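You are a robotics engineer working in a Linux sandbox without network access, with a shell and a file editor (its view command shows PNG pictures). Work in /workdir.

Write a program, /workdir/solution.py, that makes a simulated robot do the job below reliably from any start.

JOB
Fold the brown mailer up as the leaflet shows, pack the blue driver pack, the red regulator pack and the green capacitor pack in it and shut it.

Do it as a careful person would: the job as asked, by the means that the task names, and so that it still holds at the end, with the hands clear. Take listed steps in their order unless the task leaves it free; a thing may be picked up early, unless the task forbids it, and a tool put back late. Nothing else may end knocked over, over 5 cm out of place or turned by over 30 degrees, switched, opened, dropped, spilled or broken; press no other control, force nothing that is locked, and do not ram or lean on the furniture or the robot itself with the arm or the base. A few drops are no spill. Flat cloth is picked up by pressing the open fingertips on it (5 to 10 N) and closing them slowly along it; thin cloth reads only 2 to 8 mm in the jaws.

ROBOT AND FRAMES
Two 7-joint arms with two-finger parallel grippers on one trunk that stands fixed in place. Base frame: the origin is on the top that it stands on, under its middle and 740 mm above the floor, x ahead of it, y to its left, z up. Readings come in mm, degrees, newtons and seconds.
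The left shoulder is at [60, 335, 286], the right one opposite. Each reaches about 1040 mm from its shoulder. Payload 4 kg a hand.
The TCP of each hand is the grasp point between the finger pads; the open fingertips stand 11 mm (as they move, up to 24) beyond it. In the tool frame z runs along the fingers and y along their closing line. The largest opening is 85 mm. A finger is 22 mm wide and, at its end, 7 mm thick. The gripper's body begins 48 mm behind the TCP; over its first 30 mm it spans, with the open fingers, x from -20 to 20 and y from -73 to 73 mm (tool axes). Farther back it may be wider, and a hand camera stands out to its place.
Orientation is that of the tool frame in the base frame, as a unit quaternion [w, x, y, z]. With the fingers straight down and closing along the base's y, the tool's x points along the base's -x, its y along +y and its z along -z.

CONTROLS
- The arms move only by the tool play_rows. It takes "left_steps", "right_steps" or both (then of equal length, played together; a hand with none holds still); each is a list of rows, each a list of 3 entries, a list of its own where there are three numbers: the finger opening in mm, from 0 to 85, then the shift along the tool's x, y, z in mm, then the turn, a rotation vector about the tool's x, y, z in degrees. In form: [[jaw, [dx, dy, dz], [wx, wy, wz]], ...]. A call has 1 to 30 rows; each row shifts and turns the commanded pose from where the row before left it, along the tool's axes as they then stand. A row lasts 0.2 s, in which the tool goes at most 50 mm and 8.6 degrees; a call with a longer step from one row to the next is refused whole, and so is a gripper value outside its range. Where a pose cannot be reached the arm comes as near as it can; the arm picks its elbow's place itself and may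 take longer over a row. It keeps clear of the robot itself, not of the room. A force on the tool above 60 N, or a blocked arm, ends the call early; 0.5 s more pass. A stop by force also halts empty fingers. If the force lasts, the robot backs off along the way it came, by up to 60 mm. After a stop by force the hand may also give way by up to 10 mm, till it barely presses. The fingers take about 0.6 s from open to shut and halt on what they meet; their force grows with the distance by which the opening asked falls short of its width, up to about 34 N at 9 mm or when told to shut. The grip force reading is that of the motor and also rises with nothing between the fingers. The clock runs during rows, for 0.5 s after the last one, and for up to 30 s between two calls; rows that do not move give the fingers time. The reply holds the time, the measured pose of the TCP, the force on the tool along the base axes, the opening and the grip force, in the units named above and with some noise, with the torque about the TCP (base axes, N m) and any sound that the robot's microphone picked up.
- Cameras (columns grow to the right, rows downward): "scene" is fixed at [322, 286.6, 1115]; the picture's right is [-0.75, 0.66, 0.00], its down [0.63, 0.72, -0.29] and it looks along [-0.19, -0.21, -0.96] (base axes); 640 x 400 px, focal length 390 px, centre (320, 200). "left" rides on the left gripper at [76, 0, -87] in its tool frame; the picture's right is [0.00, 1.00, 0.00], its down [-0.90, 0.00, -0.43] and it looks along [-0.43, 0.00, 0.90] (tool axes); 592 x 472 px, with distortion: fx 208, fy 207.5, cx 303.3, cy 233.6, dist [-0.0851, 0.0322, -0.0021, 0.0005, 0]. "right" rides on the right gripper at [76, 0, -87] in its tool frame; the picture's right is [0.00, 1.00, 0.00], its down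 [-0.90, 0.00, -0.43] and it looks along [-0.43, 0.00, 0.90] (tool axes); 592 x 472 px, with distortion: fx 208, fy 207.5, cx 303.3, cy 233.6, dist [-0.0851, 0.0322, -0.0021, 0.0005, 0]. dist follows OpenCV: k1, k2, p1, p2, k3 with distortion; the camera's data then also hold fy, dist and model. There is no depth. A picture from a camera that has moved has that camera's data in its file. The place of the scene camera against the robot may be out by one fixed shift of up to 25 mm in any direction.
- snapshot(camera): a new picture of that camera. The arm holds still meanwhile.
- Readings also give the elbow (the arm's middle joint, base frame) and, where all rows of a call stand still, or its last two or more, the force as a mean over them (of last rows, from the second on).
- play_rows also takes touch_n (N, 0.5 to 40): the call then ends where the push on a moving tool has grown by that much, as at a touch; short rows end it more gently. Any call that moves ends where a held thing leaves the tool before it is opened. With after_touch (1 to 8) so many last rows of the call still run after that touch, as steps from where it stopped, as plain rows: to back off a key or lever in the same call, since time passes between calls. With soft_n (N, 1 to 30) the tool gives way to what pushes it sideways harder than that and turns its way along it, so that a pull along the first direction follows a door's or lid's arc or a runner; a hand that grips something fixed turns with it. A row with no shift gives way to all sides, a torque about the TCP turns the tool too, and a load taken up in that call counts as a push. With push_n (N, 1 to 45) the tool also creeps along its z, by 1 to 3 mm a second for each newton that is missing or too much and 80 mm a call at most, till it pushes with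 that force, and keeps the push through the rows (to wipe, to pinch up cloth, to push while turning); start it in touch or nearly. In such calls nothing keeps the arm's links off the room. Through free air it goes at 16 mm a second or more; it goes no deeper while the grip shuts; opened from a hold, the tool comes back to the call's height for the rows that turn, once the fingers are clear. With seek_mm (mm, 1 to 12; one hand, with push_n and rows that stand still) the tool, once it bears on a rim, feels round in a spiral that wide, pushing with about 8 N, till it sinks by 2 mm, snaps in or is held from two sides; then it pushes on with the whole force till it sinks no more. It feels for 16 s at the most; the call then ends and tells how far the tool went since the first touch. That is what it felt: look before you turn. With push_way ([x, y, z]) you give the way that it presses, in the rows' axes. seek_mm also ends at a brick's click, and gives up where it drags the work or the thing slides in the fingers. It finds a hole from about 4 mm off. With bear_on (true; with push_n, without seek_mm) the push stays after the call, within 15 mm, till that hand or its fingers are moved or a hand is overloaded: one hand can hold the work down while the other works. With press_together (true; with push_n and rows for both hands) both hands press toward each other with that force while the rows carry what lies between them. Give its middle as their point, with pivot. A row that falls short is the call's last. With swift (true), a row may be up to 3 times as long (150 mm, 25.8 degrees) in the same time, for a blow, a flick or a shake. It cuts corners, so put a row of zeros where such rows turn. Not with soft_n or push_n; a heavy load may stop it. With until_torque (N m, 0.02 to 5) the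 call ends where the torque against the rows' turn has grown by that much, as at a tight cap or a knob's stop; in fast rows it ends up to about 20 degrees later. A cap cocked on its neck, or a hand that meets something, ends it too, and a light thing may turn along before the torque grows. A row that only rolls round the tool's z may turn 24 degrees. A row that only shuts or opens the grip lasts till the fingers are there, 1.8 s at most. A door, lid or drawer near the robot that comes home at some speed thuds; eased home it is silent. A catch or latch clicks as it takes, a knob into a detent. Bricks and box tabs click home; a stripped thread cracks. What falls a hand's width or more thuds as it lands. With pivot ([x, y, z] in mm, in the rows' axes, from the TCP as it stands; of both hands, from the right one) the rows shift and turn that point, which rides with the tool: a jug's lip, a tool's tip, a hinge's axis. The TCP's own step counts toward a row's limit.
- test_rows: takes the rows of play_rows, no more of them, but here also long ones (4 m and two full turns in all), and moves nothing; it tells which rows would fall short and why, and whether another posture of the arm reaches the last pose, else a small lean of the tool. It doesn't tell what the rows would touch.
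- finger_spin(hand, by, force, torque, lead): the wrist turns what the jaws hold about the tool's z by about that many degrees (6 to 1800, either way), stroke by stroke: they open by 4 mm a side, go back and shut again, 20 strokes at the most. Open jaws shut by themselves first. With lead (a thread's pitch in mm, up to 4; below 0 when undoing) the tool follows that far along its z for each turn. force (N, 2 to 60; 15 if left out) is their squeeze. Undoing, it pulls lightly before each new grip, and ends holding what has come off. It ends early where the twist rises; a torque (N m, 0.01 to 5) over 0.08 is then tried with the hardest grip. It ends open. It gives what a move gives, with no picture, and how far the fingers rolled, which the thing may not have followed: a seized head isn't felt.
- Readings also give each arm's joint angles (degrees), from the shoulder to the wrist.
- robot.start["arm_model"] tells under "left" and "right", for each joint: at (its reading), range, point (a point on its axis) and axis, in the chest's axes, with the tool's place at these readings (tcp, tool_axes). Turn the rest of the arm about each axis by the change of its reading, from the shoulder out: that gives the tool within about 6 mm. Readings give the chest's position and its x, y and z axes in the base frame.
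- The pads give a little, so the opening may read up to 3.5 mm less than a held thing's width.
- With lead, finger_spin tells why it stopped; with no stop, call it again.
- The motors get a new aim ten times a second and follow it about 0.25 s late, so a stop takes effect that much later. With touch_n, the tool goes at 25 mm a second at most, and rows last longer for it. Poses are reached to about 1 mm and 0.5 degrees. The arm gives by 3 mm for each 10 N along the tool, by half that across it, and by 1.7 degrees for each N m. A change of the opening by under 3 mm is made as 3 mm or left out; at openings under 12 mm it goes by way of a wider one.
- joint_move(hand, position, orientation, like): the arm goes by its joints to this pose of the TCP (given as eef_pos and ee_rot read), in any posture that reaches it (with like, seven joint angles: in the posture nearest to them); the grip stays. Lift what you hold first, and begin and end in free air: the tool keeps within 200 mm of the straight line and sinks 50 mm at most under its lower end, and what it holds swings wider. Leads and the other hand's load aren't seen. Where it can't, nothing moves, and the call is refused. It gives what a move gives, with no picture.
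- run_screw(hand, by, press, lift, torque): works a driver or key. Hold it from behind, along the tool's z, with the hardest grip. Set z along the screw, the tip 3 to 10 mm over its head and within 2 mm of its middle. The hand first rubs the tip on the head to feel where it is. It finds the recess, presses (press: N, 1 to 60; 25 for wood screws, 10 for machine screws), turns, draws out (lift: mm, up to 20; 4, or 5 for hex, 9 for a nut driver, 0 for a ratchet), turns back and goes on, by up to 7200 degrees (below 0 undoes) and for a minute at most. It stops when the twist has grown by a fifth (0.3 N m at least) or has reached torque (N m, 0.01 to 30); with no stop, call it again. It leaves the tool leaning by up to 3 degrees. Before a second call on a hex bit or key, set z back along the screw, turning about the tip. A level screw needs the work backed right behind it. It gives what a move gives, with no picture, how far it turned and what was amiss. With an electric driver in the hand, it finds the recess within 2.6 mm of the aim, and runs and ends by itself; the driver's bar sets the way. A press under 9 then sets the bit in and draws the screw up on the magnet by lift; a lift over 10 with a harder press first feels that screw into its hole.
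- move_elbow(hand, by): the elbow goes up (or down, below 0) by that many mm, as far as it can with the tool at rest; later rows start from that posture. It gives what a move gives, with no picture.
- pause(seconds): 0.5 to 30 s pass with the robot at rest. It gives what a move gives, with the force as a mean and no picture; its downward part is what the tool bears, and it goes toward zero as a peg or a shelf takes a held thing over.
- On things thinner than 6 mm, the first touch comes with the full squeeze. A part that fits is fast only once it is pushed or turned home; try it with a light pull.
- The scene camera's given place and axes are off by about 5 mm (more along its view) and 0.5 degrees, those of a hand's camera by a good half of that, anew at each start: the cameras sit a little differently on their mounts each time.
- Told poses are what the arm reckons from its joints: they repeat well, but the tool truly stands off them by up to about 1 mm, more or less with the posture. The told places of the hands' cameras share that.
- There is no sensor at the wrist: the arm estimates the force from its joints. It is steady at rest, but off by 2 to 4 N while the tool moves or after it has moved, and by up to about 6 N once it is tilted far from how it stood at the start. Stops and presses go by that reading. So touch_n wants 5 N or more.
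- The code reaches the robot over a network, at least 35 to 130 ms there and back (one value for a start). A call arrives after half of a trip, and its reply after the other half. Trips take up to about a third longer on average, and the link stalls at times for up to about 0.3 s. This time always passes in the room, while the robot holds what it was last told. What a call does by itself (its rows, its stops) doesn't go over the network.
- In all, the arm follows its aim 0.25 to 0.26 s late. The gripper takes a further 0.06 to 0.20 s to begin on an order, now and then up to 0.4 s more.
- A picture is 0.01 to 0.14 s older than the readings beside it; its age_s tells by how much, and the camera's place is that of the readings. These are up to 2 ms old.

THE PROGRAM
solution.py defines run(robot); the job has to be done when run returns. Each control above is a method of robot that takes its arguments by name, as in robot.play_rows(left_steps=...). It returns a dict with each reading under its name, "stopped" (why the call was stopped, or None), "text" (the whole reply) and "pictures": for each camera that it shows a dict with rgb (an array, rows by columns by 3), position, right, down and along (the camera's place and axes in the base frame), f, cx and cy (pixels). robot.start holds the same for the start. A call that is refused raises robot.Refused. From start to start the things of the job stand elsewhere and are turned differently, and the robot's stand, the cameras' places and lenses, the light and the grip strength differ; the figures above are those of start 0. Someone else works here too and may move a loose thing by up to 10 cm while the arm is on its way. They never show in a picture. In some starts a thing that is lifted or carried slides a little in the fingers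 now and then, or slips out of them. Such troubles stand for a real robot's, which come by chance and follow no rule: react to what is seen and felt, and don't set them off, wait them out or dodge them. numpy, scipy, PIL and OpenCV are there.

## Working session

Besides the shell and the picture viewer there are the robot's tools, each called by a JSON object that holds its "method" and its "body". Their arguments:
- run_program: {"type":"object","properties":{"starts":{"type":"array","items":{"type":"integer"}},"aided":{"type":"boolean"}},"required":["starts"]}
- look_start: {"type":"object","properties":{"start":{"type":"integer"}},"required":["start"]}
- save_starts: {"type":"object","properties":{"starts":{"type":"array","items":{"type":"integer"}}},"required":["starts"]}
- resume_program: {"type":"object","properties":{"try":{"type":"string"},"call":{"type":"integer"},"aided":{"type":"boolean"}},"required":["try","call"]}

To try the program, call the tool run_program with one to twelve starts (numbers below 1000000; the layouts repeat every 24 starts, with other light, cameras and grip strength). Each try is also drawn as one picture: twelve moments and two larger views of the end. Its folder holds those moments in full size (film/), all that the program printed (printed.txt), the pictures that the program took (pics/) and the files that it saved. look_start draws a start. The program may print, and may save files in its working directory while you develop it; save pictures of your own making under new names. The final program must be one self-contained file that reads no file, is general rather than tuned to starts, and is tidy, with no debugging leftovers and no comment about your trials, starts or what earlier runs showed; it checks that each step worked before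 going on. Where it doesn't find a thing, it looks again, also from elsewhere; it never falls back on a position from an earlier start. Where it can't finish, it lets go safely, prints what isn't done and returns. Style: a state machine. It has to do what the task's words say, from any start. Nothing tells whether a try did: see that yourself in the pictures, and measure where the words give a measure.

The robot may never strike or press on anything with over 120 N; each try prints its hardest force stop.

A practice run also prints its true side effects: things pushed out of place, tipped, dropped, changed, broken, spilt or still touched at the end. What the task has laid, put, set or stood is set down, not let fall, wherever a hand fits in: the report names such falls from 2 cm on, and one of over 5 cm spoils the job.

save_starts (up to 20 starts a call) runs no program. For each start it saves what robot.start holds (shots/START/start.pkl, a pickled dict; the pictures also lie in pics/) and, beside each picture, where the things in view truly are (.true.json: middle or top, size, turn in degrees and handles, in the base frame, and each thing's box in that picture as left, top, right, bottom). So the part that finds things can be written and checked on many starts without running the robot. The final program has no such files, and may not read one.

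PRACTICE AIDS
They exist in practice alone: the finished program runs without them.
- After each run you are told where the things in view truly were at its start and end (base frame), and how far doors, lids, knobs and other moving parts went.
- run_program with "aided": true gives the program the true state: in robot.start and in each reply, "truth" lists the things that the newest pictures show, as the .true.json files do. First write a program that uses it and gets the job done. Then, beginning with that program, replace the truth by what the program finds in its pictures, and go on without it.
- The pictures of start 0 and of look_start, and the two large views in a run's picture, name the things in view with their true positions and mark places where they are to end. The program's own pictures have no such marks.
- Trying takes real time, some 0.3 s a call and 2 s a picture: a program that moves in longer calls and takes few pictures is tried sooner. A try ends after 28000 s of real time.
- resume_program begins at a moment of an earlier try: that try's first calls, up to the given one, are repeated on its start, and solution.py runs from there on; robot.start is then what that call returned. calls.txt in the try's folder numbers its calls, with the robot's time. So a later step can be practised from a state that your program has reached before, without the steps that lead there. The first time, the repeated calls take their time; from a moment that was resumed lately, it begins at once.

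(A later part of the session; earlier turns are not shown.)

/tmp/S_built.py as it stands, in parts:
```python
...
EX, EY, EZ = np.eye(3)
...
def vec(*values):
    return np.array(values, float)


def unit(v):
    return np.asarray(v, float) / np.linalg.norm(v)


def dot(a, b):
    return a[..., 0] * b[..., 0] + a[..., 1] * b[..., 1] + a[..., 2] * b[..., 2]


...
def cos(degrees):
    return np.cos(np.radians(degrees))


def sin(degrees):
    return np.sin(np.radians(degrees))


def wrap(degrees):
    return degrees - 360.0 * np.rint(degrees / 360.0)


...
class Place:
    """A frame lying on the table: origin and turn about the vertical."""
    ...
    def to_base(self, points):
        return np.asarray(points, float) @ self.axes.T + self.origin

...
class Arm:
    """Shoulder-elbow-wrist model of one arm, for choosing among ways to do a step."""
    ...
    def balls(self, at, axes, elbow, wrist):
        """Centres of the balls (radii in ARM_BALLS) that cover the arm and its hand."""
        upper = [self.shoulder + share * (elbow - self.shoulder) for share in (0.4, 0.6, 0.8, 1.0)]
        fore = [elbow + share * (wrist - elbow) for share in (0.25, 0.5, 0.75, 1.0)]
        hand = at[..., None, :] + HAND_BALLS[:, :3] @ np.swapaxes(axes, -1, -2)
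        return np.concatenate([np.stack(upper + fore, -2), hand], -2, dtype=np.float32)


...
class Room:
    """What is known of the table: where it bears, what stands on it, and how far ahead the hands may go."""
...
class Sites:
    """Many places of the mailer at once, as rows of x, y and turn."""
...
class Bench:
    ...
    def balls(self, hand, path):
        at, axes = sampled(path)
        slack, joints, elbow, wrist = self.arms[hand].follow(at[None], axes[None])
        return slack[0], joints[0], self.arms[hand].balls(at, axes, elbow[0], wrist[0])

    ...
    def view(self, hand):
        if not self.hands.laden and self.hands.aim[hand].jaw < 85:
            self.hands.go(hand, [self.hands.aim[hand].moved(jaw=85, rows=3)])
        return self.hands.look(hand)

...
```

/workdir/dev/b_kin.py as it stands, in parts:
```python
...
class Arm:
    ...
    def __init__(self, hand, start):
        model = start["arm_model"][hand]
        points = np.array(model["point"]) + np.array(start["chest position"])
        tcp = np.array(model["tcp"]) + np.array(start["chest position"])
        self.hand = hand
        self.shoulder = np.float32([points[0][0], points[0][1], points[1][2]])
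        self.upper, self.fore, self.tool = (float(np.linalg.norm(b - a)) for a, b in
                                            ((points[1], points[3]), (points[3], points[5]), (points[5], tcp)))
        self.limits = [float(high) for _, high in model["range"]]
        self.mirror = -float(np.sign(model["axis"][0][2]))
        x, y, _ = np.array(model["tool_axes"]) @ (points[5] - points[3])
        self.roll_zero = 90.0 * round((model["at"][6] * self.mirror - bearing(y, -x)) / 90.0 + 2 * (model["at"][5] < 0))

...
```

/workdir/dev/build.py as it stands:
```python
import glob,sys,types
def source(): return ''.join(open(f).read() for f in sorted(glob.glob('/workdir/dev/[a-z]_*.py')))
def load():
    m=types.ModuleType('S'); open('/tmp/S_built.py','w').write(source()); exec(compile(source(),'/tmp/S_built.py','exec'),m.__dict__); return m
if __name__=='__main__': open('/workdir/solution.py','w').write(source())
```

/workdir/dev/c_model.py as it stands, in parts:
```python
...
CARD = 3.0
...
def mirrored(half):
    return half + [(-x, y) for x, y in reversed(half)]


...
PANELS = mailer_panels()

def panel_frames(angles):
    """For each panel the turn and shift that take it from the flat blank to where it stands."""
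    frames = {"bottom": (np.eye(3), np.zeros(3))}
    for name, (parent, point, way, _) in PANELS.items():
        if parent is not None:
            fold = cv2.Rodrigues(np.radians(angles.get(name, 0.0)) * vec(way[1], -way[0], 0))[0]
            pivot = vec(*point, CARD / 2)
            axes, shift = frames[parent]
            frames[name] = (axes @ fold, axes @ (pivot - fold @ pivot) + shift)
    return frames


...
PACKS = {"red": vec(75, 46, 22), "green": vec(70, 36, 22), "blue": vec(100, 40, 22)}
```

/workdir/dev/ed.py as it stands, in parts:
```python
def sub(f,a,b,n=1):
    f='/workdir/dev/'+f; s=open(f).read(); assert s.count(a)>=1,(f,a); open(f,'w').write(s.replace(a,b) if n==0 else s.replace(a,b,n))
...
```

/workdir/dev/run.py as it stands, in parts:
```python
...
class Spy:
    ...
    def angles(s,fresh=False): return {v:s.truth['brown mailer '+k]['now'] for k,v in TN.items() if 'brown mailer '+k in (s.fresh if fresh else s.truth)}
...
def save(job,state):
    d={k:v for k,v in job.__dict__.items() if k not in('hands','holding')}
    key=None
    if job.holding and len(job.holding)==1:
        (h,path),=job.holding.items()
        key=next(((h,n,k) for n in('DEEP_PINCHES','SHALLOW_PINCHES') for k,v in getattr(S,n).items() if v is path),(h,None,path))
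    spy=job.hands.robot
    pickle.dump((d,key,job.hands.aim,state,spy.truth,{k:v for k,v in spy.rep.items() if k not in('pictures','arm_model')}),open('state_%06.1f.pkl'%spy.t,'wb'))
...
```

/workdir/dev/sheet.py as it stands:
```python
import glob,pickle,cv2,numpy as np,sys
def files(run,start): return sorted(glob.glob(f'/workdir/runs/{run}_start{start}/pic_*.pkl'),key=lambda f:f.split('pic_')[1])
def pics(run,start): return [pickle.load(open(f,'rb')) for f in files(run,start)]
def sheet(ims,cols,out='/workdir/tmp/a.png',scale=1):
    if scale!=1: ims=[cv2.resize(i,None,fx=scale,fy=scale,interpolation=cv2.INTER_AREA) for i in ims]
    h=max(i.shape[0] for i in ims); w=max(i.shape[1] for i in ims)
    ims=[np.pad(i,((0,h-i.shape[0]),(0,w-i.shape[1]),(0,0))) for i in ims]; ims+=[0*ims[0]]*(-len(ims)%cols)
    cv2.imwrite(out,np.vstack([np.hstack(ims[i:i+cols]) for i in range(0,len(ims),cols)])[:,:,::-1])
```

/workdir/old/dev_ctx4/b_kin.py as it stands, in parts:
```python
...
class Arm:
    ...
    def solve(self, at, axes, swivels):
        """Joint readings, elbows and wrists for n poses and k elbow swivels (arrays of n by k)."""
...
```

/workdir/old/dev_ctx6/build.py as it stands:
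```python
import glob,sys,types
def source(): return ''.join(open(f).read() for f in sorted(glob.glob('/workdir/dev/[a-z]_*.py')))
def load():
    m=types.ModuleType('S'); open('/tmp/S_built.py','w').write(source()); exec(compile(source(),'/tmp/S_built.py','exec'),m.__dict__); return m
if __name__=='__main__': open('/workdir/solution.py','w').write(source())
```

View /workdir/tmp/a.png

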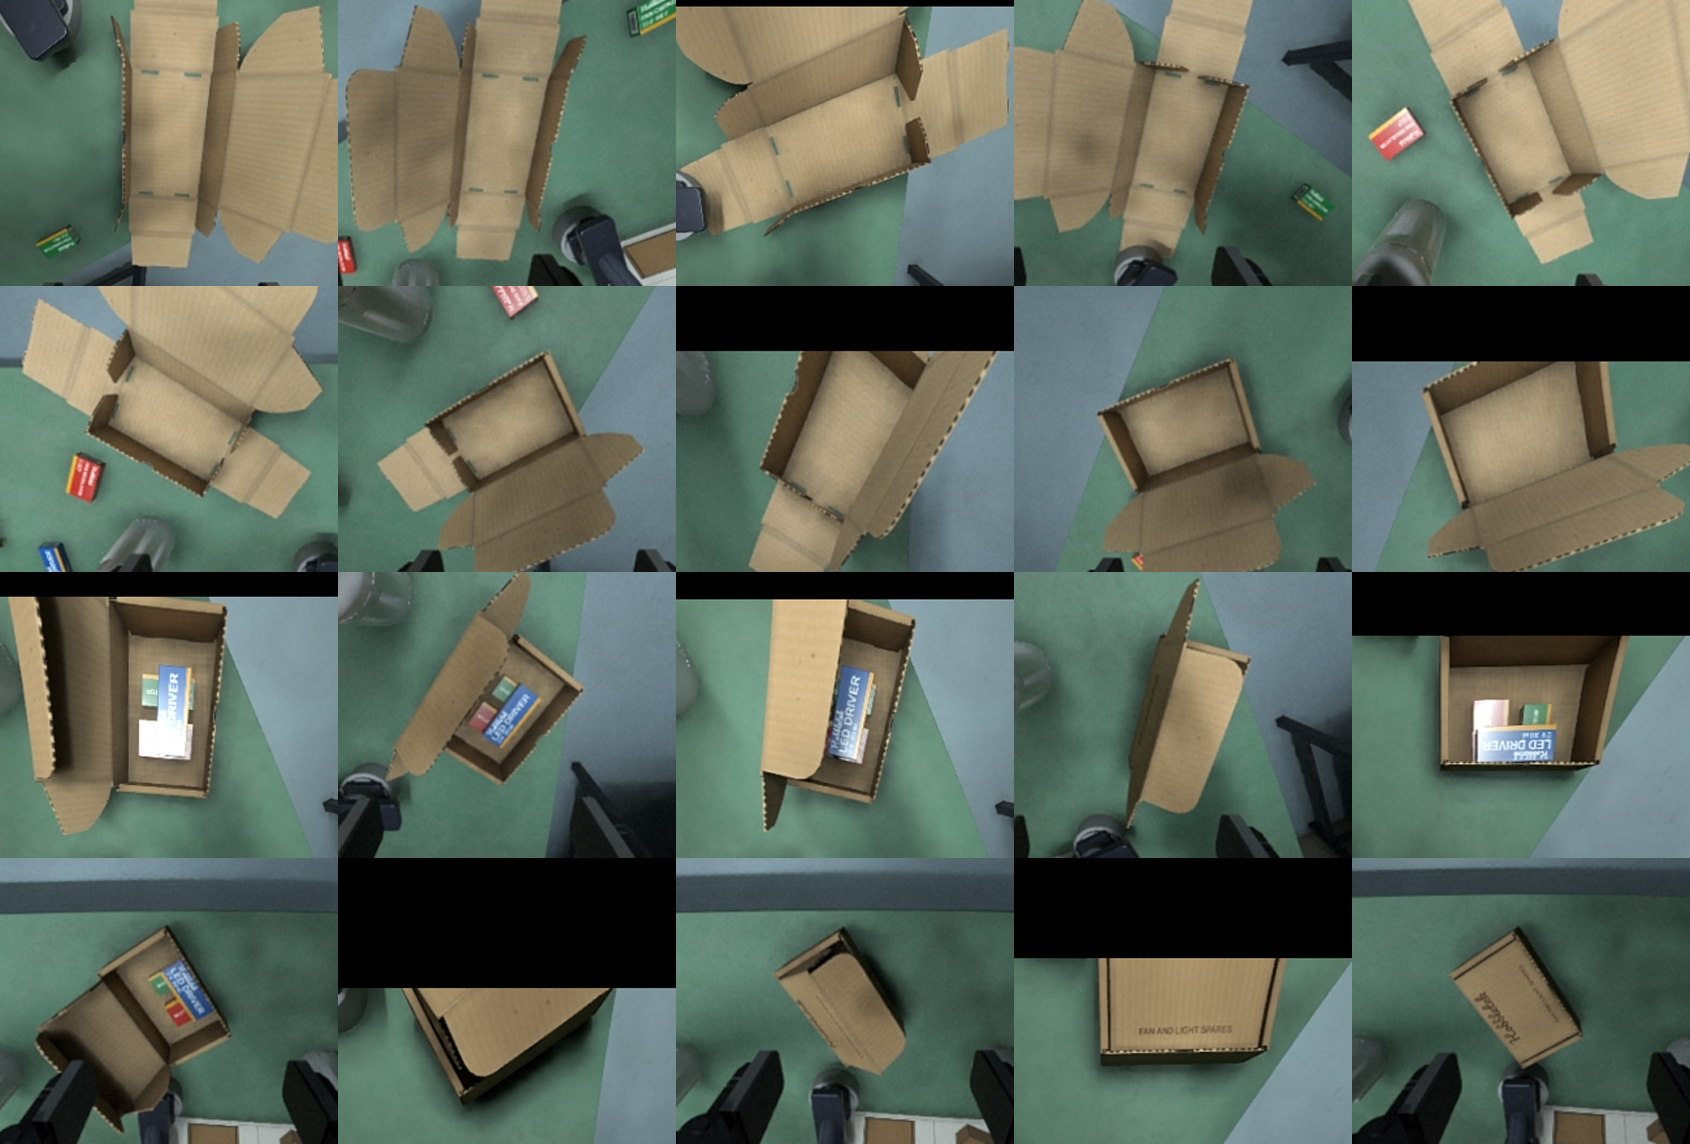

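```bash
cd /workdir; python3 - <<'E'
import sys; sys.path.insert(0,'dev')
from ed import *
sub('dev/c_model.py','''def panel_frames(angles):
    """For each panel the turn and shift that take it from the flat blank to where it stands."""
    frames = {"bottom": (np.eye(3), np.zeros(3))}
    for name, (parent, point, way, _) in PANELS.items():''','''def panel_frames(angles, panels=PANELS):
    """For each panel the turn and shift that take it from the flat blank to where it stands."""
    frames = {"bottom": (np.eye(3), np.zeros(3))}
    for name, (parent, point, way, _) in panels.items():''')
open('dev/c_model.py','a').write('''

def carton_panels(size):
    """A pack as a small folded carton; all its creases stand square."""
    x, y, high = (size - CARD) * (0.5, 0.5, 1)
    panels = {"bottom": (None, (0, 0), (0, 1), mirrored([(x, -y), (x, y)]))}
    for s in (1, -1):
        panels["side", s] = ("bottom", (0, s * y), (0, s), mirrored([(x, s * y), (x, s * (y + high))]))
        panels["end", s] = ("bottom", (s * x, 0), (s, 0), [(s * x, -y), (s * (x + high), -y), (s * (x + high), y), (s * x, y)])
    panels["top"] = (("side", 1), (0, y + high), (0, 1), mirrored([(x, y + high), (x, 3 * y + high)]))
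    return panels
''')
E
cat dev/ed.py
cat > dev/e_vision.py <<'E'


# ---------------------------------------------------------------- seeing

FINGER_LINE, LOAD_LINE = 0.09, -0.2
MOUNT_DOUBT = vec(2.5, 2.5, 2.5, 0.3, 0.3, 0.3)
POST_BALLS = np.array([(0, 0, z, 55 if z < 100 else 32) for z in range(20, 700, 30)]
                      + [(60, 330 * side, z, 52) for side in (1, -1) for z in range(20, 330, 40)], float)


def ramp(values, start, end):
    return np.clip((values - start) / (end - start), 0, 1)


def tints(rgb):
    """Red and blue against green, on a scale that shade does not change."""
    logs = np.log(np.float32(rgb) + 6)
    return logs[..., ::2] - logs[..., 1:2]


# How much a pixel looks like each thing, by its red and blue tints against the table's.
LIKENESS = {
    "table": lambda r, b: ramp(np.hypot(r, b), 0.15, 0.07),
    "floor": lambda r, b: ramp(b - r, 0.05, 0.12) * ramp(b, 0.1, 0.18),
    "card": lambda r, b: ramp(r, 0.08, 0.32) * ramp(b, 0.12, 0.0),
    "paper": lambda r, b: ramp(np.hypot(r - 0.28, b - 0.12), 0.14, 0.07),
    "pack": lambda r, b: ramp(np.hypot(r, b), 0.05, 0.2) * ramp(np.hypot(r - 0.39, b + 0.09), 0.05, 0.2),
    "red": lambda r, b: ramp(r, 0.35, 0.65) * ramp(b, -0.1, 0.0),
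    "green": lambda r, b: ramp(r + b, -0.08, -0.28) * ramp(r, 0.15, 0.0),
    "blue": lambda r, b: ramp(b - r, 0.1, 0.3) * ramp(b, 0.15, 0.3),
}


class Camera:
    """What the survey finds out about a hand's camera: how it sits off its given place, and the table's tints."""

    def __init__(self):
        self.mount, self.table = np.zeros(6), None

    def balance(self, views):
        red, blue = np.vstack([view.tints[view.clear] for view in views]).T
        green = (red < -0.1) & (red + blue < -0.28)
        self.table = np.float32([np.median(red[green]), np.median(blue[green])])


class View:
    """One picture; what the fingers (from `line` down) and the balls (x, y, z, radius) hide is left out."""

    def __init__(self, picture, camera, balls, line):
        self.camera, self.images = camera, {"rgb": np.float32(picture["rgb"])}
        self.tints = cv2.GaussianBlur(tints(picture["rgb"]), (3, 3), 0.6)
        self.given = np.array(picture["position"], float), np.array([picture[k] for k in ("right", "down", "along")], float)
        self.focal, self.centre = vec(picture["f"], picture["fy"]), vec(picture["cx"], picture["cy"])
        self.dist = np.array(picture["dist"], float)
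        rows, columns = self.tints.shape[:2]
        pixels = np.stack(np.meshgrid(np.arange(1.5, columns, 4), np.arange(1.5, rows, 4)), -1)
        rays = cv2.undistortPoints(((pixels - self.centre) / self.focal).reshape(-1, 1, 2), np.eye(3), self.dist)[:, 0]
        rays = np.column_stack([rays, np.ones(len(rays))])
        centres = (balls[:, :3] - self.given[0]) @ self.given[1].T
        ahead = np.maximum(rays / np.linalg.norm(rays, axis=1, keepdims=True) @ centres.T, 0)
        clear = (dot(centres, centres) - ahead ** 2 > balls[:, 3] ** 2).all(1) & (rays[:, 1] < line)
        self.clear = clear.reshape(pixels.shape[:2]).repeat(4, 0).repeat(4, 1)[:rows, :columns]

    def frame(self):
        (origin, axes), mount = self.given, self.camera.mount
        return origin + mount[:3] @ axes, cv2.Rodrigues(np.radians(mount[3:]))[0] @ axes

    def project(self, points):
        origin, axes = self.frame()
        x, y, z = np.moveaxis((points - origin.astype(points.dtype)) @ axes.T.astype(points.dtype), -1, 0)
        x, y = (np.clip(t / np.maximum(z, 1), -2.5, 2.5) for t in (x, y))
        (k1, k2, p1, p2, k3), square = self.dist.tolist(), x * x + y * y
        scale = 1 + square * (k1 + square * (k2 + square * k3)) + 2 * (p1 * y + p2 * x)
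        return np.stack([x * scale + p2 * square, y * scale + p1 * square], -1) * self.focal + self.centre

    def sample(self, kind, pixels):
        """The picture, or its likeness to a kind of thing, at these pixels; not a number where it is hidden."""
        if kind not in self.images:
            likeness = LIKENESS[kind](*np.moveaxis(self.tints - self.camera.table, -1, 0))
            self.images[kind] = np.float32(np.where(self.clear, likeness, np.nan))
        flat = np.float32(pixels).reshape(-1, 2)
        padded = np.pad(flat, ((0, 1000 - len(flat) % 1000), (0, 0))).reshape(-1, 1000, 2)
        values = cv2.remap(self.images[kind], padded, None, cv2.INTER_LINEAR, borderValue=np.nan)
        return values.reshape(-1, *values.shape[2:])[:len(flat)].reshape(*pixels.shape[:-1], *values.shape[2:])


def seen_as(kind, views, points):
    """For each view, how much the points look like that kind of thing."""
    return np.array([view.sample(kind, view.project(np.float32(points))) for view in views])


def mean_seen(values, axis, unseen=0.0):
    known = np.isfinite(values)
    return (np.where(known, values, 0).sum(axis) + 0.2 * unseen) / (known.sum(axis) + 0.2)


class Body:
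    """A thing folded from flat panels, with points along all their edges. `colour` tells it from other things
    and `kind` from its background; `core` are points that lie on it however it is turned."""

    def __init__(self, panels, kind, colour, core, step):
        self.panels, self.kind, self.colour, self.core = panels, kind, colour, np.array(core, float)
        self.sheet, rows = np.full((700, 700), 255, np.uint8), []
        for index, (_, _, _, outline) in enumerate(panels.values()):
            corners = np.array(outline, float)
            cv2.fillPoly(self.sheet, [np.int32(np.rint(corners[:, ::-1])) + 350], index)
            sense = np.sign(cv2.contourArea(np.float32(corners), oriented=True))
            for a, b in zip(corners, np.roll(corners, -1, 0)):
                count, out = round(np.linalg.norm(b - a) / step), sense * np.cross(unit([*(b - a), 0]), EZ)
                rows += [[index, *(a + (i + 0.5) / count * (b - a)), CARD / 2, *out] for i in range(count)]
        rows = np.array(rows)
        self.panel, self.points, self.out = rows[:, 0].astype(int), rows[:, 1:4], rows[:, 4:]


class Figure:
    """A body at a place and with its creases at given angles."""

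    def __init__(self, body, place, angles):
        self.body, self.place, self.angles = body, place, angles
        axes, shifts = zip(*panel_frames(angles, body.panels).values())
        self.axes, self.shifts = place.axes @ np.array(axes), place.to_base(shifts)
        self.points = np.einsum("nij,nj->ni", self.axes[body.panel], body.points) + self.shifts[body.panel]
        self.out = np.einsum("nij,nj->ni", self.axes[body.panel], body.out)
        self.normals = self.axes[body.panel, :, 2]

    def cast(self, origin, points):
        """The distance from `origin` to the first panel on the way to each point, and that panel's normal."""
        rays = (points - origin) / np.linalg.norm(points - origin, axis=1, keepdims=True) @ self.axes
        start = (origin - self.shifts)[:, None] @ self.axes
        depth = (CARD / 2 - start[..., 2]) / np.where(np.abs(rays[..., 2]) > 1e-6, rays[..., 2], 1e-6)
        i, j = (np.clip(start[..., k] + depth * rays[..., k] + 350.5, 0, 699).astype(int) for k in (0, 1))
        depth[self.body.sheet[i, j] != np.arange(len(depth))[:, None]] = np.inf
        return depth.min(0), self.axes[depth.argmin(0), :, 2]

    def score(self, views, reach=1.5):
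        """How well the pictures bear out the figure's edges: what speaks for it less what speaks against."""
        return sum(Edges(self, view, reach).score() for view in views)

    def support(self, views):
        """The share of its outline that the pictures show where it should be, and how much of it is in sight."""
        edges = [Edges(self, view, 2.0) for view in views]
        found = np.concatenate([e.strength[e.outline] for e in edges])
        return (found > 0.3).sum() / (len(found) + 1e-9), len(found)


class Edges:
    """The edges of a figure that one view should show, each matched with the likeliest edge in the
    picture within `reach` pixels. Edges between two of its own panels count less than its outline."""

    def __init__(self, figure, view, reach):
        origin, self.view = view.frame()[0], view
        far = np.linalg.norm(figure.points - origin, axis=1)
        sight = (figure.points - origin) / far[:, None]
        facing = dot(figure.normals, sight)
        across = figure.out * np.abs(facing)[:, None] - figure.normals * (dot(figure.out, sight) * np.sign(facing))[:, None]
        across /= np.linalg.norm(across, axis=1, keepdims=True) + 1e-9
        rim = across * (CARD / 2 * np.abs(dot(figure.normals, across)))[:, None]
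        before, _ = figure.cast(origin, figure.points - figure.out)
        beyond, normals = figure.cast(origin, figure.points + rim + across * (2 * far / view.focal[0])[:, None])
        kept = np.flatnonzero((before > far - 5) & (beyond > far - 10)
                              & ((beyond > far + 10) | (np.abs(dot(normals, figure.normals)) < 0.8)))
        points = figure.points[kept] + rim[kept]
        pixels = view.project(points)
        along = view.project(points + np.cross(figure.normals, figure.out)[kept]) - pixels
        ways = along[:, ::-1] * (1, -1) / (np.linalg.norm(along, axis=1, keepdims=True) + 1e-9)
        ways *= np.sign(((view.project(points + across[kept]) - pixels) * ways).sum(1, keepdims=True))
        offsets = np.arange(-reach - 2, reach + 2.1, 0.5)
        lines = pixels[:, None] + offsets[:, None] * ways[:, None]
        like = view.sample(figure.body.kind, lines)
        seen = np.isfinite(like).all(1)
        like, rgb, outline = like[seen], view.sample("rgb", lines[seen]), np.isinf(beyond[kept[seen]])
        step = rgb[:, 4:-2] - rgb[:, 2:-4]
        contrast = np.sqrt(dot(step, step)) / (rgb[:, 3:-3].mean(2) + 40)
        likely = np.where(outline[:, None], ramp(like[:, :-6] - like[:, 6:], 0, 0.6), like[:, :-6])
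        response = contrast * likely
        peak = 1 + (response[:, 1:-1] * (1 - 0.5 * (offsets[4:-4] / reach) ** 2)).argmax(1)
        low, mid, high = (contrast[np.arange(len(peak)), peak + k] for k in (-1, 0, 1))
        self.offset = offsets[peak + 3] + 0.5 * np.clip((high - low) / np.maximum(2 * (2 * mid - low - high), 1e-3), -1, 1)
        self.strength = ramp(mid, 0.03, 0.18) * likely[np.arange(len(peak)), peak]
        self.index, self.rim, self.ways, self.outline = kept[seen], rim[kept[seen]], ways[seen], outline
        self.pixels = pixels[seen] + self.offset[:, None] * self.ways
        self.reach, self.worth = reach, np.where(outline, 1.0, 0.4)

    def score(self):
        return self.worth @ (self.strength * (1 - 0.3 * (self.offset / self.reach) ** 2) - 0.4)

    def misses(self, figure):
        return ((self.view.project(figure.points[self.index] + self.rim) - self.pixels) * self.ways).sum(1)


def fitted(figure, views, doubts, cameras=(), reaches=(6, 4, 3, 2, 2), place_doubt=10.0):
    """Moves a figure onto the edges in the pictures. `doubts` says by how many degrees each of the creases that
    may change could be off; the mounts of `cameras` are fitted along with it."""
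    def figure_of(values):
        for camera, mount in zip(cameras, values[3 + len(doubts):].reshape(-1, 6)):
            camera.mount = mount
        return Figure(figure.body, Place(*values[:3]), {**figure.angles, **dict(zip(doubts, values[3:]))})

    def misses(values):
        moved = figure_of(values)
        return np.concatenate([e.misses(moved) for e in edges])

    values = start = np.concatenate([[figure.place.x, figure.place.y, figure.place.yaw],
                                     [figure.angles[name] for name in doubts], *[camera.mount for camera in cameras]])
    doubt = np.concatenate([place_doubt * vec(1, 1, 0.6), list(doubts.values()), *[MOUNT_DOUBT for _ in cameras]])
    for reach in reaches:
        moved = figure_of(values)
        edges = [Edges(moved, view, reach) for view in views]
        miss, trust = misses(values), np.concatenate([e.strength * e.worth ** 2 for e in edges])
        slopes = np.column_stack([(misses(values + step) - miss) / 0.05 for step in 0.05 * np.eye(len(values))])
        change = np.zeros(len(values))
        for _ in range(4):
            weighted = slopes.T * trust / (1 + ((miss + slopes @ change) / (0.35 * reach)) ** 2)
            change = -np.linalg.solve(weighted @ slopes + np.diag(doubt ** -2), weighted @ miss + (values - start) / doubt ** 2)
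        values = values + change
    return figure_of(values)


def located(figure, views, centres, turns):
    """The figure at the best of these centres and turns, fitted to the pictures."""
    body, local = figure.body, Figure(figure.body, Place(0, 0, 0), figure.angles)
    inside, outside = local.points - 6 * local.out, local.points + 10 * local.out
    outside = outside[(cKDTree(local.points).query(outside)[0] > 9) & (outside[:, 2] > -1)]
    inside, outside = (points[::len(points) // 50 + 1] for points in (inside, outside))
    centres = centres[np.argsort(-mean_seen(seen_as(body.colour, views, centres[:, None] + body.core), (0, 2)))[:250]]
    sites = Sites([(x, y, yaw) for x, y, _ in centres for yaw in turns])
    worth = (mean_seen(mean_seen(seen_as(body.colour, views, sites.points(inside)), 0, 0.3), 1)
             - mean_seen(mean_seen(seen_as(body.kind, views, sites.points(outside)), 0, 0.3), 1))
    figures = []
    for _ in range(3):
        row = sites.rows[worth.argmax()]
        figures.append(fitted(Figure(body, Place(*row), figure.angles), views, {}, reaches=(8, 6, 4, 3, 2)))
        worth[(np.abs(sites.rows[:, :2] - row[:2]).max(1) < 25) & (np.abs(wrap(sites.rows[:, 2] - row[2])) < 25)] = -1
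    return max(figures, key=lambda found: found.score(views, 2.0))


MAILER = Body(PANELS, "card", "card", [(70 * cos(a), 55 * sin(a), CARD) for a in range(0, 360, 45)], 7)
CARTONS = {name: Body(carton_panels(size), "pack", name, [(12 * cos(a), 12 * sin(a), size[2]) for a in range(0, 360, 90)], 4)
           for name, size in PACKS.items()}


def pack_figure(name, place):
    return Figure(CARTONS[name], place, dict.fromkeys(CARTONS[name].panels, 90.0))
E
cat > dev/vlib.py <<'E'
# offline helpers for the vision (dev only)
import os,sys; os.environ['OMP_NUM_THREADS']=os.environ['OPENBLAS_NUM_THREADS']='1'
from sheet import *
import build,time
from scipy.spatial.transform import Rotation as Ro
cv2.setNumThreads(1)
S=build.load(); sys.modules['S']=S
np.set_printoptions(precision=1,suppress=True,linewidth=200)
PN={'red':'red regulator pack','green':'green capacitor pack','blue':'blue driver pack'}
TN={'front wall':'front','back wall':'back','lid':'lid','tuck flap':'flap'}
for w,s in(('left',-1),('right',1)):
    for a,b in(('front ear','front ear'),('back ear','back ear'),('outer wall','outer'),('wall top','top'),('inner wall','inner'),('lid wing','wing')): TN[w+' '+a]=(b,s)
def short(k): return {'front':'F','back':'B','lid':'L','flap':'T'}[k] if isinstance(k,str) else ''.join(w[0] for w in k[0].split())+'+-'[k[1]<0]
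def tplace(q,n='brown mailer'): t=q['truth'][PN.get(n,n)]; return S.Place(*t['centre'][:2],t['yaw'])
def tangles(q): return {v:q['truth'].get('brown mailer '+k,{'now':0})['now'] for k,v in TN.items()}
ST=pickle.load(open('/workdir/shots/0/start.pkl','rb')); ARMS={h:S.Arm(h,ST) for h in S.HANDS}
def mkview(q,cams):
    R=q['reading']; B=[S.POST_BALLS]
    for h in S.HANDS:
        w,x,y,z=R[h+'_ee_rot']; A=Ro.from_quat([x,y,z,w]).as_matrix(); at=np.array(R[h+'_eef_pos'],float)
        b=np.column_stack([ARMS[h].balls(at,A,np.array(R[h+'_elbow']),at-ARMS[h].tool*A[:,2]),S.ARM_BALLS]); B.append(b[:8] if h==q['camera'] else b)
    return S.View(q['pic'],cams[q['camera']],np.vstack(B),S.FINGER_LINE if R[q['camera']+'_grip_width']>60 else S.LOAD_LINE)
def diff(p,t,sym=360): return np.array([p.x-t.x,p.y-t.y,(p.yaw-t.yaw+sym/2)%sym-sym/2])
def draw(fig,v,scale=3,half=110,reach=2):
    e=S.Edges(fig,v,reach); im=v.images['rgb'].copy(); im[~v.clear]*=0.5; im=cv2.resize(np.uint8(im),None,fx=scale,fy=scale,interpolation=cv2.INTER_CUBIC)
    for p,s,o in zip(v.project(fig.points[e.index]+e.rim),e.strength,e.outline):
        cv2.circle(im,tuple(np.int32((p+.5)*scale)),1,((0,255,0) if o else (0,255,255)) if s>0.3 else ((255,0,0) if o else (255,0,255)),-1)
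    u,w=np.int32(np.clip(v.project(fig.points).mean(0),half,(592-half,472-half))*scale); h=half*scale
    return im[w-h:w+h,u-h:u+h]
E
cat > dev/tsurvey.py <<'E'
from vlib import *
def one(st):
    P=pics('044',st)[:16]; t0=time.time()
    cams={h:S.Camera() for h in S.HANDS}; V=[mkview(q,cams) for q in P]
    for c in cams.values(): c.balance([v for v in V if v.camera is c])
    cells=S.Room.cells()[::3,::3].reshape(-1,3)
    f=S.located(S.Figure(S.MAILER,S.Place(0,0,0),{}),V,cells,range(0,360,8)); t1=time.time()
    d0=diff(f.place,tplace(P[-1])); s0=f.score(V)
    f=S.fitted(f,V,{},list(cams.values()),reaches=(4,3,2,2,1.5))
    m=np.concatenate([e.misses(f)[e.strength>.5] for e in [S.Edges(f,v,2) for v in V]])
    out=f'{st} {d0} {diff(f.place,tplace(P[-1]))} {s0:.0f}>{f.score(V):.0f} sup{np.array(f.support(V))*[100,1]} bias {np.median(m):.2f} sd {m.std():.2f} t{t1-t0:.1f},{time.time()-t1:.1f}\n   '+' '.join(np.array2string(c.mount,precision=2) for c in cams.values())+'\n  '
    cells=S.Room.cells()[::2,::2].reshape(-1,3); cells=cells[(np.abs(cells[:,1])<850)&(cells[:,0]>-100)&(cells[:,0]<600)]
    for n in PN:
        t1=time.time(); g=S.located(S.pack_figure(n,S.Place(0,0,0)),V,cells,range(0,180,12))
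        out+=f' {n} {diff(g.place,tplace(P[-1],n),180)} sup{np.array(g.support(V))*[100,1]} t{time.time()-t1:.1f}'
    print(out,flush=True)
    pickle.dump({h:(c.mount,c.table) for h,c in cams.items()},open(f'/workdir/tmp/cam{st}.pkl','wb'))
    if st==8: sheet([draw(f,v) for v in V[8:14]],3,scale=0.85)
from multiprocessing import Pool
Pool(2).map(one,[int(a) for a in sys.argv[1:]] or (0,1,2,4,8,16,21,22),1)
E
dev/py dev/tsurvey.py
```

```text
def sub(f,a,b,n=1):
    f='/workdir/dev/'+f; s=open(f).read(); assert s.count(a)>=1,(f,a); open(f,'w').write(s.replace(a,b) if n==0 else s.replace(a,b,n))
def cut(f,a,b,new):
    f='/workdir/dev/'+f; s=open(f).read(); i=s.index(a); j=s.index(b,i) if b else len(s); open(f,'w').write(s[:i]+new+s[j:])Traceback (most recent call last):
  File "<stdin>", line 3, in <module>
  File "/workdir/dev/ed.py", line 2, in sub
    f='/workdir/dev/'+f; s=open(f).read(); assert s.count(a)>=1,(f,a); open(f,'w').write(s.replace(a,b) if n==0 else s.replace(a,b,n))
                           ~~~~^^^
FileNotFoundError: [Errno 2] No such file or directory: '/workdir/dev/dev/c_model.py'
Traceback (most recent call last):
  File "/workdir/dev/tsurvey.py", line 1, in <module>
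    from vlib import *
  File "/workdir/dev/vlib.py", line 7, in <module>
    S=build.load(); sys.modules['S']=S
  File "/workdir/dev/build.py", line 4, in load
    m=types.ModuleType('S'); open('/tmp/S_built.py','w').write(source()); exec(compile(source(),'/tmp/S_built.py','exec'),m.__dict__); return m
                                                                          ~~~~^^^^^^^^^^^^^^^^^^^^^^^^^^^^^^^^^^^^^^^^^^^^^^^^^^^^^^^
  File "/tmp/S_built.py", line 671, in <module>
    CARTONS = {name: Body(carton_panels(size), "pack", name, [(12 * cos(a), 12 * sin(a), size[2]) for a in range(0, 360, 90)], 4)
                          ^^^^^^^^^^^^^
NameError: name 'carton_panels' is not defined
```

View /workdir/tmp/a.png

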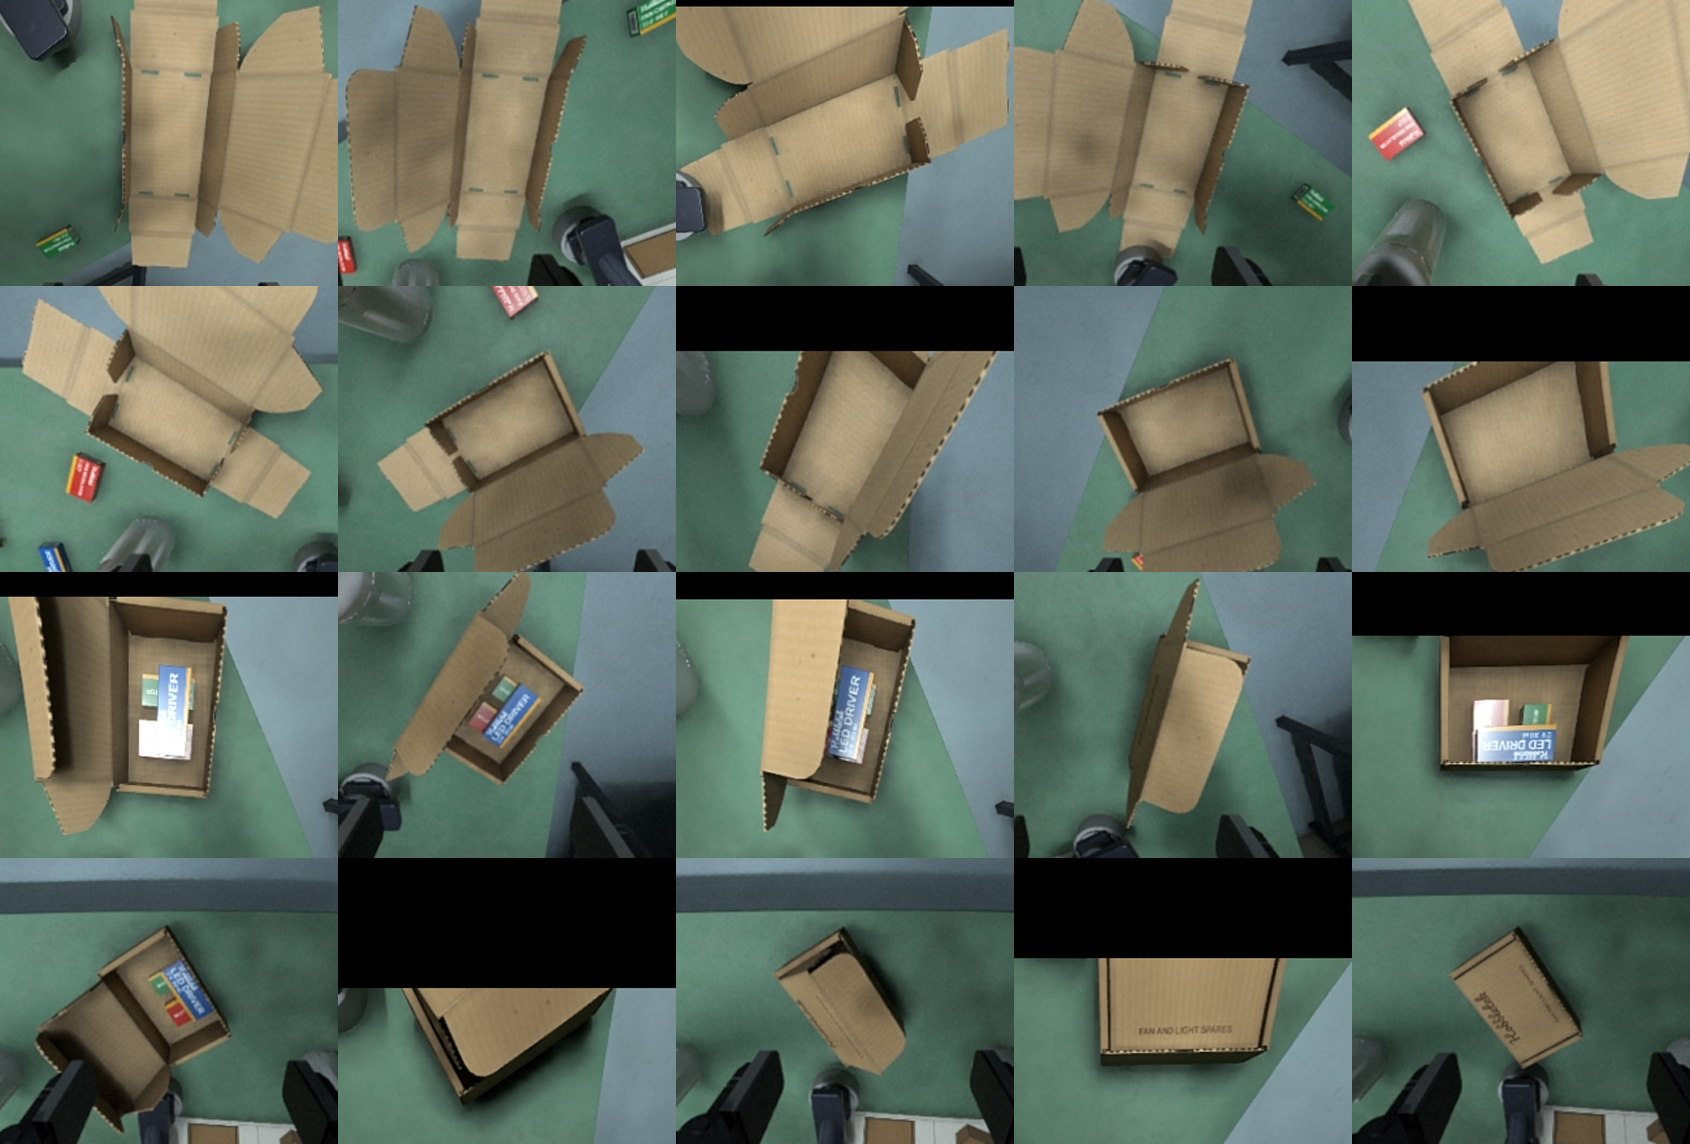

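```bash
cd /workdir; dev/py - <<'E'
from ed import *
sub('c_model.py','''def panel_frames(angles):''','''def panel_frames(angles, panels=PANELS):''')
sub('c_model.py','''    for name, (parent, point, way, _) in PANELS.items():''','''    for name, (parent, point, way, _) in panels.items():''')
open('/workdir/dev/c_model.py','a').write('''

def carton_panels(size):
    """A pack as a small folded carton; all its creases stand square."""
    x, y, high = (size - CARD) * (0.5, 0.5, 1)
    panels = {"bottom": (None, (0, 0), (0, 1), mirrored([(x, -y), (x, y)]))}
    for s in (1, -1):
        panels["side", s] = ("bottom", (0, s * y), (0, s), mirrored([(x, s * y), (x, s * (y + high))]))
        panels["end", s] = ("bottom", (s * x, 0), (s, 0), [(s * x, -y), (s * (x + high), -y), (s * (x + high), y), (s * x, y)])
    panels["top"] = (("side", 1), (0, y + high), (0, 1), mirrored([(x, y + high), (x, 3 * y + high)]))
    return panels
''')
E
dev/py dev/tsurvey.py
```

```text
1 [-0.8 -1.4 -0.1] [-0.2  0.5 -0.2] 719>1394 sup[  97.1 2814. ] bias 0.09 sd 0.71 t2.0,0.3
   [ 0.62  2.32  0.98  0.12 -0.18  0.04] [ 0.22 -1.68 -7.13 -0.05  0.03 -0.08]
   red [ 0.1  0.1 -0.1] sup[  97.8 1377. ] t0.7 green [-0.2  0.7  0.3] sup[  94.7 1489. ] t0.6 blue [-0.1  1.   0.6] sup[  98.2 1565. ] t0.6
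0 [ 1.5  1.3 -0.3] [ 0.5  0.7 -0.4] 860>1062 sup[  97.1 2164. ] bias -0.02 sd 0.56 t2.8,0.4
   [ 2.96  2.17 -4.58 -0.09  0.17 -0.17] [ 2.92 -0.79  1.21 -0.08  0.02  0.13]
   red [  24.6 -230.    41. ] sup[  15.1 1551. ] t1.0 green [0.3 0.4 0.1] sup[  92.6 1077. ] t0.8 blue [0.  1.1 0.8] sup[  98.4 1866. ] t0.8
2 [-1.4 -0.4 -0.5] [-1.2 -0.3 -0.5] 765>1378 sup[  96.8 2839. ] bias 0.14 sd 0.72 t2.2,0.4
   [ 0.54  1.55  0.12  0.33 -0.06 -0.02] [ 1.47  2.18 -3.65  0.1  -0.23  0.05]
   red [-2.1 -0.5 -0.8] sup[  98.1 1213. ] t0.9 green [ 1.  -0.6 -0.2] sup[  89.2 1241. ] t0.8 blue [0.  0.8 0.5] sup[  98.5 1655. ] t0.8
4 [-1.5  0.1  0.1] [-1.5 -0.  -0. ] 871>1136 sup[  96.7 2305. ] bias 0.05 sd 0.67 t2.5,0.4
   [ 0.45  1.27  1.82 -0.07 -0.24 -0.09] [ 1.83 -0.18 -0.48  0.11 -0.14  0.16]
   red [ 0.  -1.2 -0. ] sup[  97. 1649.] t0.9 green [0.1 0.8 0.6] sup[ 91.9 828. ] t0.8 blue [-0.3 -0.8 -0.4] sup[ 99. 517.] t0.8
8 [-0.4  0.3 -0. ] [-0.2  0.2 -0. ] 908>1232 sup[  98. 2449.] bias 0.01 sd 0.58 t2.1,0.3
   [ 1.32  3.2   0.74 -0.06 -0.04 -0.13] [ 2.47  0.66  2.06  0.15  0.05 -0.04]
   red [ 0.1  0.4 -0.5] sup[  97.4 1260. ] t0.7 green [-1.3 -0.1  0.2] sup[  93. 1387.] t0.7 blue [-1.2  1.1  0.4] sup[  98.1 1651. ] t0.8
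16 [-0.   0.8 -0.3] [ 0.8  0.3 -0.2] 696>1104 sup[  96.3 2689. ] bias -0.07 sd 0.68 t2.9,0.4
   [-0.58  0.68 -0.28  0.03 -0.19  0.21] [ 5.2   1.65 -3.16 -0.24 -0.14  0.25]
   red [-0.5  0.9  1. ] sup[  98.3 1538. ] t0.8 green [ 1.5 -0.6  0.4] sup[ 85.2 910. ] t0.7 blue [1.8 0.2 0.6] sup[  96.4 1610. ] t0.7
21 [-0.7  1.3  0.4] [-1.4  1.7  0.5] 777>1152 sup[  97.3 2297. ] bias 0.05 sd 0.65 t2.2,0.3
   [-0.51  0.65  0.19 -0.02 -0.2  -0.15] [ 2.14 -1.77  1.88  0.11 -0.27  0.07]
   red [-1.4  2.6 -0.4] sup[  97.5 1620. ] t0.8 green [-1.8  2.3  0.6] sup[  93.8 1077. ] t0.7 blue [-1.2  1.1  0.4] sup[  97.9 1354. ] t0.7
22 [-0.  -1.4 -0.6] [-0.4 -1.3 -0.4] 789>1153 sup[  97.2 2479. ] bias -0.05 sd 0.64 t1.9,0.3
   [-1.51  1.71 -2.56 -0.23  0.18  0.32] [ 1.33  3.23 -2.44 -0.11 -0.04  0.14]
   red [-0.8 -1.   0.7] sup[  98.5 1592. ] t0.8 green [-1.7 -1.1  0.9] sup[ 88.2 363. ] t0.6 blue [ 1.8 -2.2  1.4] sup[  96.3 1496. ] t0.7
```

```bash
cd /workdir; cat > dev/toutline.py <<'E'
from vlib import *
def one(st):
    P=pics('044',st)[:16]; cams={h:S.Camera() for h in S.HANDS}
    for h,(m,t) in pickle.load(open(f'/workdir/tmp/cam{st}.pkl','rb')).items(): cams[h].mount,cams[h].table=m,t
    V=[mkview(q,cams) for q in P]
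    f=S.fitted(S.Figure(S.MAILER,tplace(P[-1]),{}),V,{},list(cams.values()),reaches=(3,2,2))
    from vis0 import ortho
    xs=np.arange(-250,250,.5); ys=np.arange(315,-140,-.5); X,Y=np.meshgrid(xs,ys); G=f.place.to_base(np.dstack([X,Y,0*X+1.5]))
    acc=0;W=0
    for v in V:
        uv=v.project(np.float32(G)); c=v.sample('card',uv); rgb=v.sample('rgb',uv); o=v.frame()[0]
        w=np.isfinite(c)*(o[2]/np.linalg.norm(G-o,axis=2))**6
        acc=acc+np.nan_to_num(np.dstack([rgb,c]))*w[...,None]; W=W+w
    return acc,W
from multiprocessing import Pool
R=Pool(2).map(one,(0,1,2,4,8,16,21,22),1)
A=sum(r[0] for r in R); W=sum(r[1] for r in R)
A=A[:,1:]+A[:,:0:-1]; W=W[:,1:]+W[:,:0:-1]; A=A/W[...,None]
np.save('/workdir/tmp/blank.npy',A)
im=np.uint8(np.clip((A[...,:3]-60)*1.8,0,255))[:,499:]; im=cv2.resize(im,None,fx=2,fy=2,interpolation=cv2.INTER_CUBIC)
for n,(_,_,_,o) in S.PANELS.items():
    p=np.array(o,float); p=np.column_stack([p[:,0]*4+.5,(315-p[:,1])*4+.5]); cv2.polylines(im,[np.int32(p*16)],True,(255,0,0),1,cv2.LINE_AA,4)
cv2.imwrite('/workdir/tmp/a.png',np.rot90(im)[:,:,::-1])
g=np.uint8(A[:,499:,0]>(np.median(A[600:660,480:520,0])+np.median(A[10:60,900:,0]))/2)
c=max(cv2.findContours(g,cv2.RETR_EXTERNAL,cv2.CHAIN_APPROX_NONE)[0],key=len)
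print([(float(x/2),float(315-y/2)) for x,y in cv2.approxPolyDP(c,1.3,True)[:,0]])
E
dev/py dev/toutline.py
```

```text
[(0.0, 301.0), (0.0, -114.0), (2.5, -114.0), (7.5, -116.5), (12.0, -123.5), (15.5, -125.0), (79.0, -125.5), (91.5, -125.0), (96.5, -122.5), (104.5, -123.0), (125.0, -121.0), (144.5, -110.5), (149.0, -106.5), (149.0, -68.0), (145.0, -62.0), (146.0, -60.5), (150.5, -59.5), (162.0, -59.5), (168.5, -54.5), (187.0, -55.0), (232.0, -52.5), (235.5, -51.0), (236.5, -43.5), (238.0, -40.5), (238.0, -20.5), (236.5, -13.5), (236.5, 17.0), (238.0, 21.5), (238.0, 41.5), (236.5, 45.5), (236.5, 50.5), (234.5, 53.0), (181.0, 56.0), (171.0, 55.0), (167.0, 56.0), (163.0, 60.0), (148.0, 60.5), (145.5, 62.0), (149.0, 69.0), (149.0, 107.5), (146.0, 110.5), (124.0, 122.0), (98.0, 123.0), (87.5, 127.5), (88.5, 130.5), (95.5, 131.5), (108.0, 137.0), (115.5, 142.5), (124.5, 151.5), (138.0, 169.0), (143.5, 179.0), (143.5, 209.0), (142.5, 213.0), (112.5, 224.5), (93.0, 230.5), (90.5, 229.5), (88.0, 222.0), (86.5, 223.5), (86.5, 227.5), (84.0, 237.5), (76.0, 241.0), (80.0, 246.0), (80.5, 280.5), (78.5, 289.0), (72.0, 297.0), (67.5, 299.5), (61.0, 301.0)]
```

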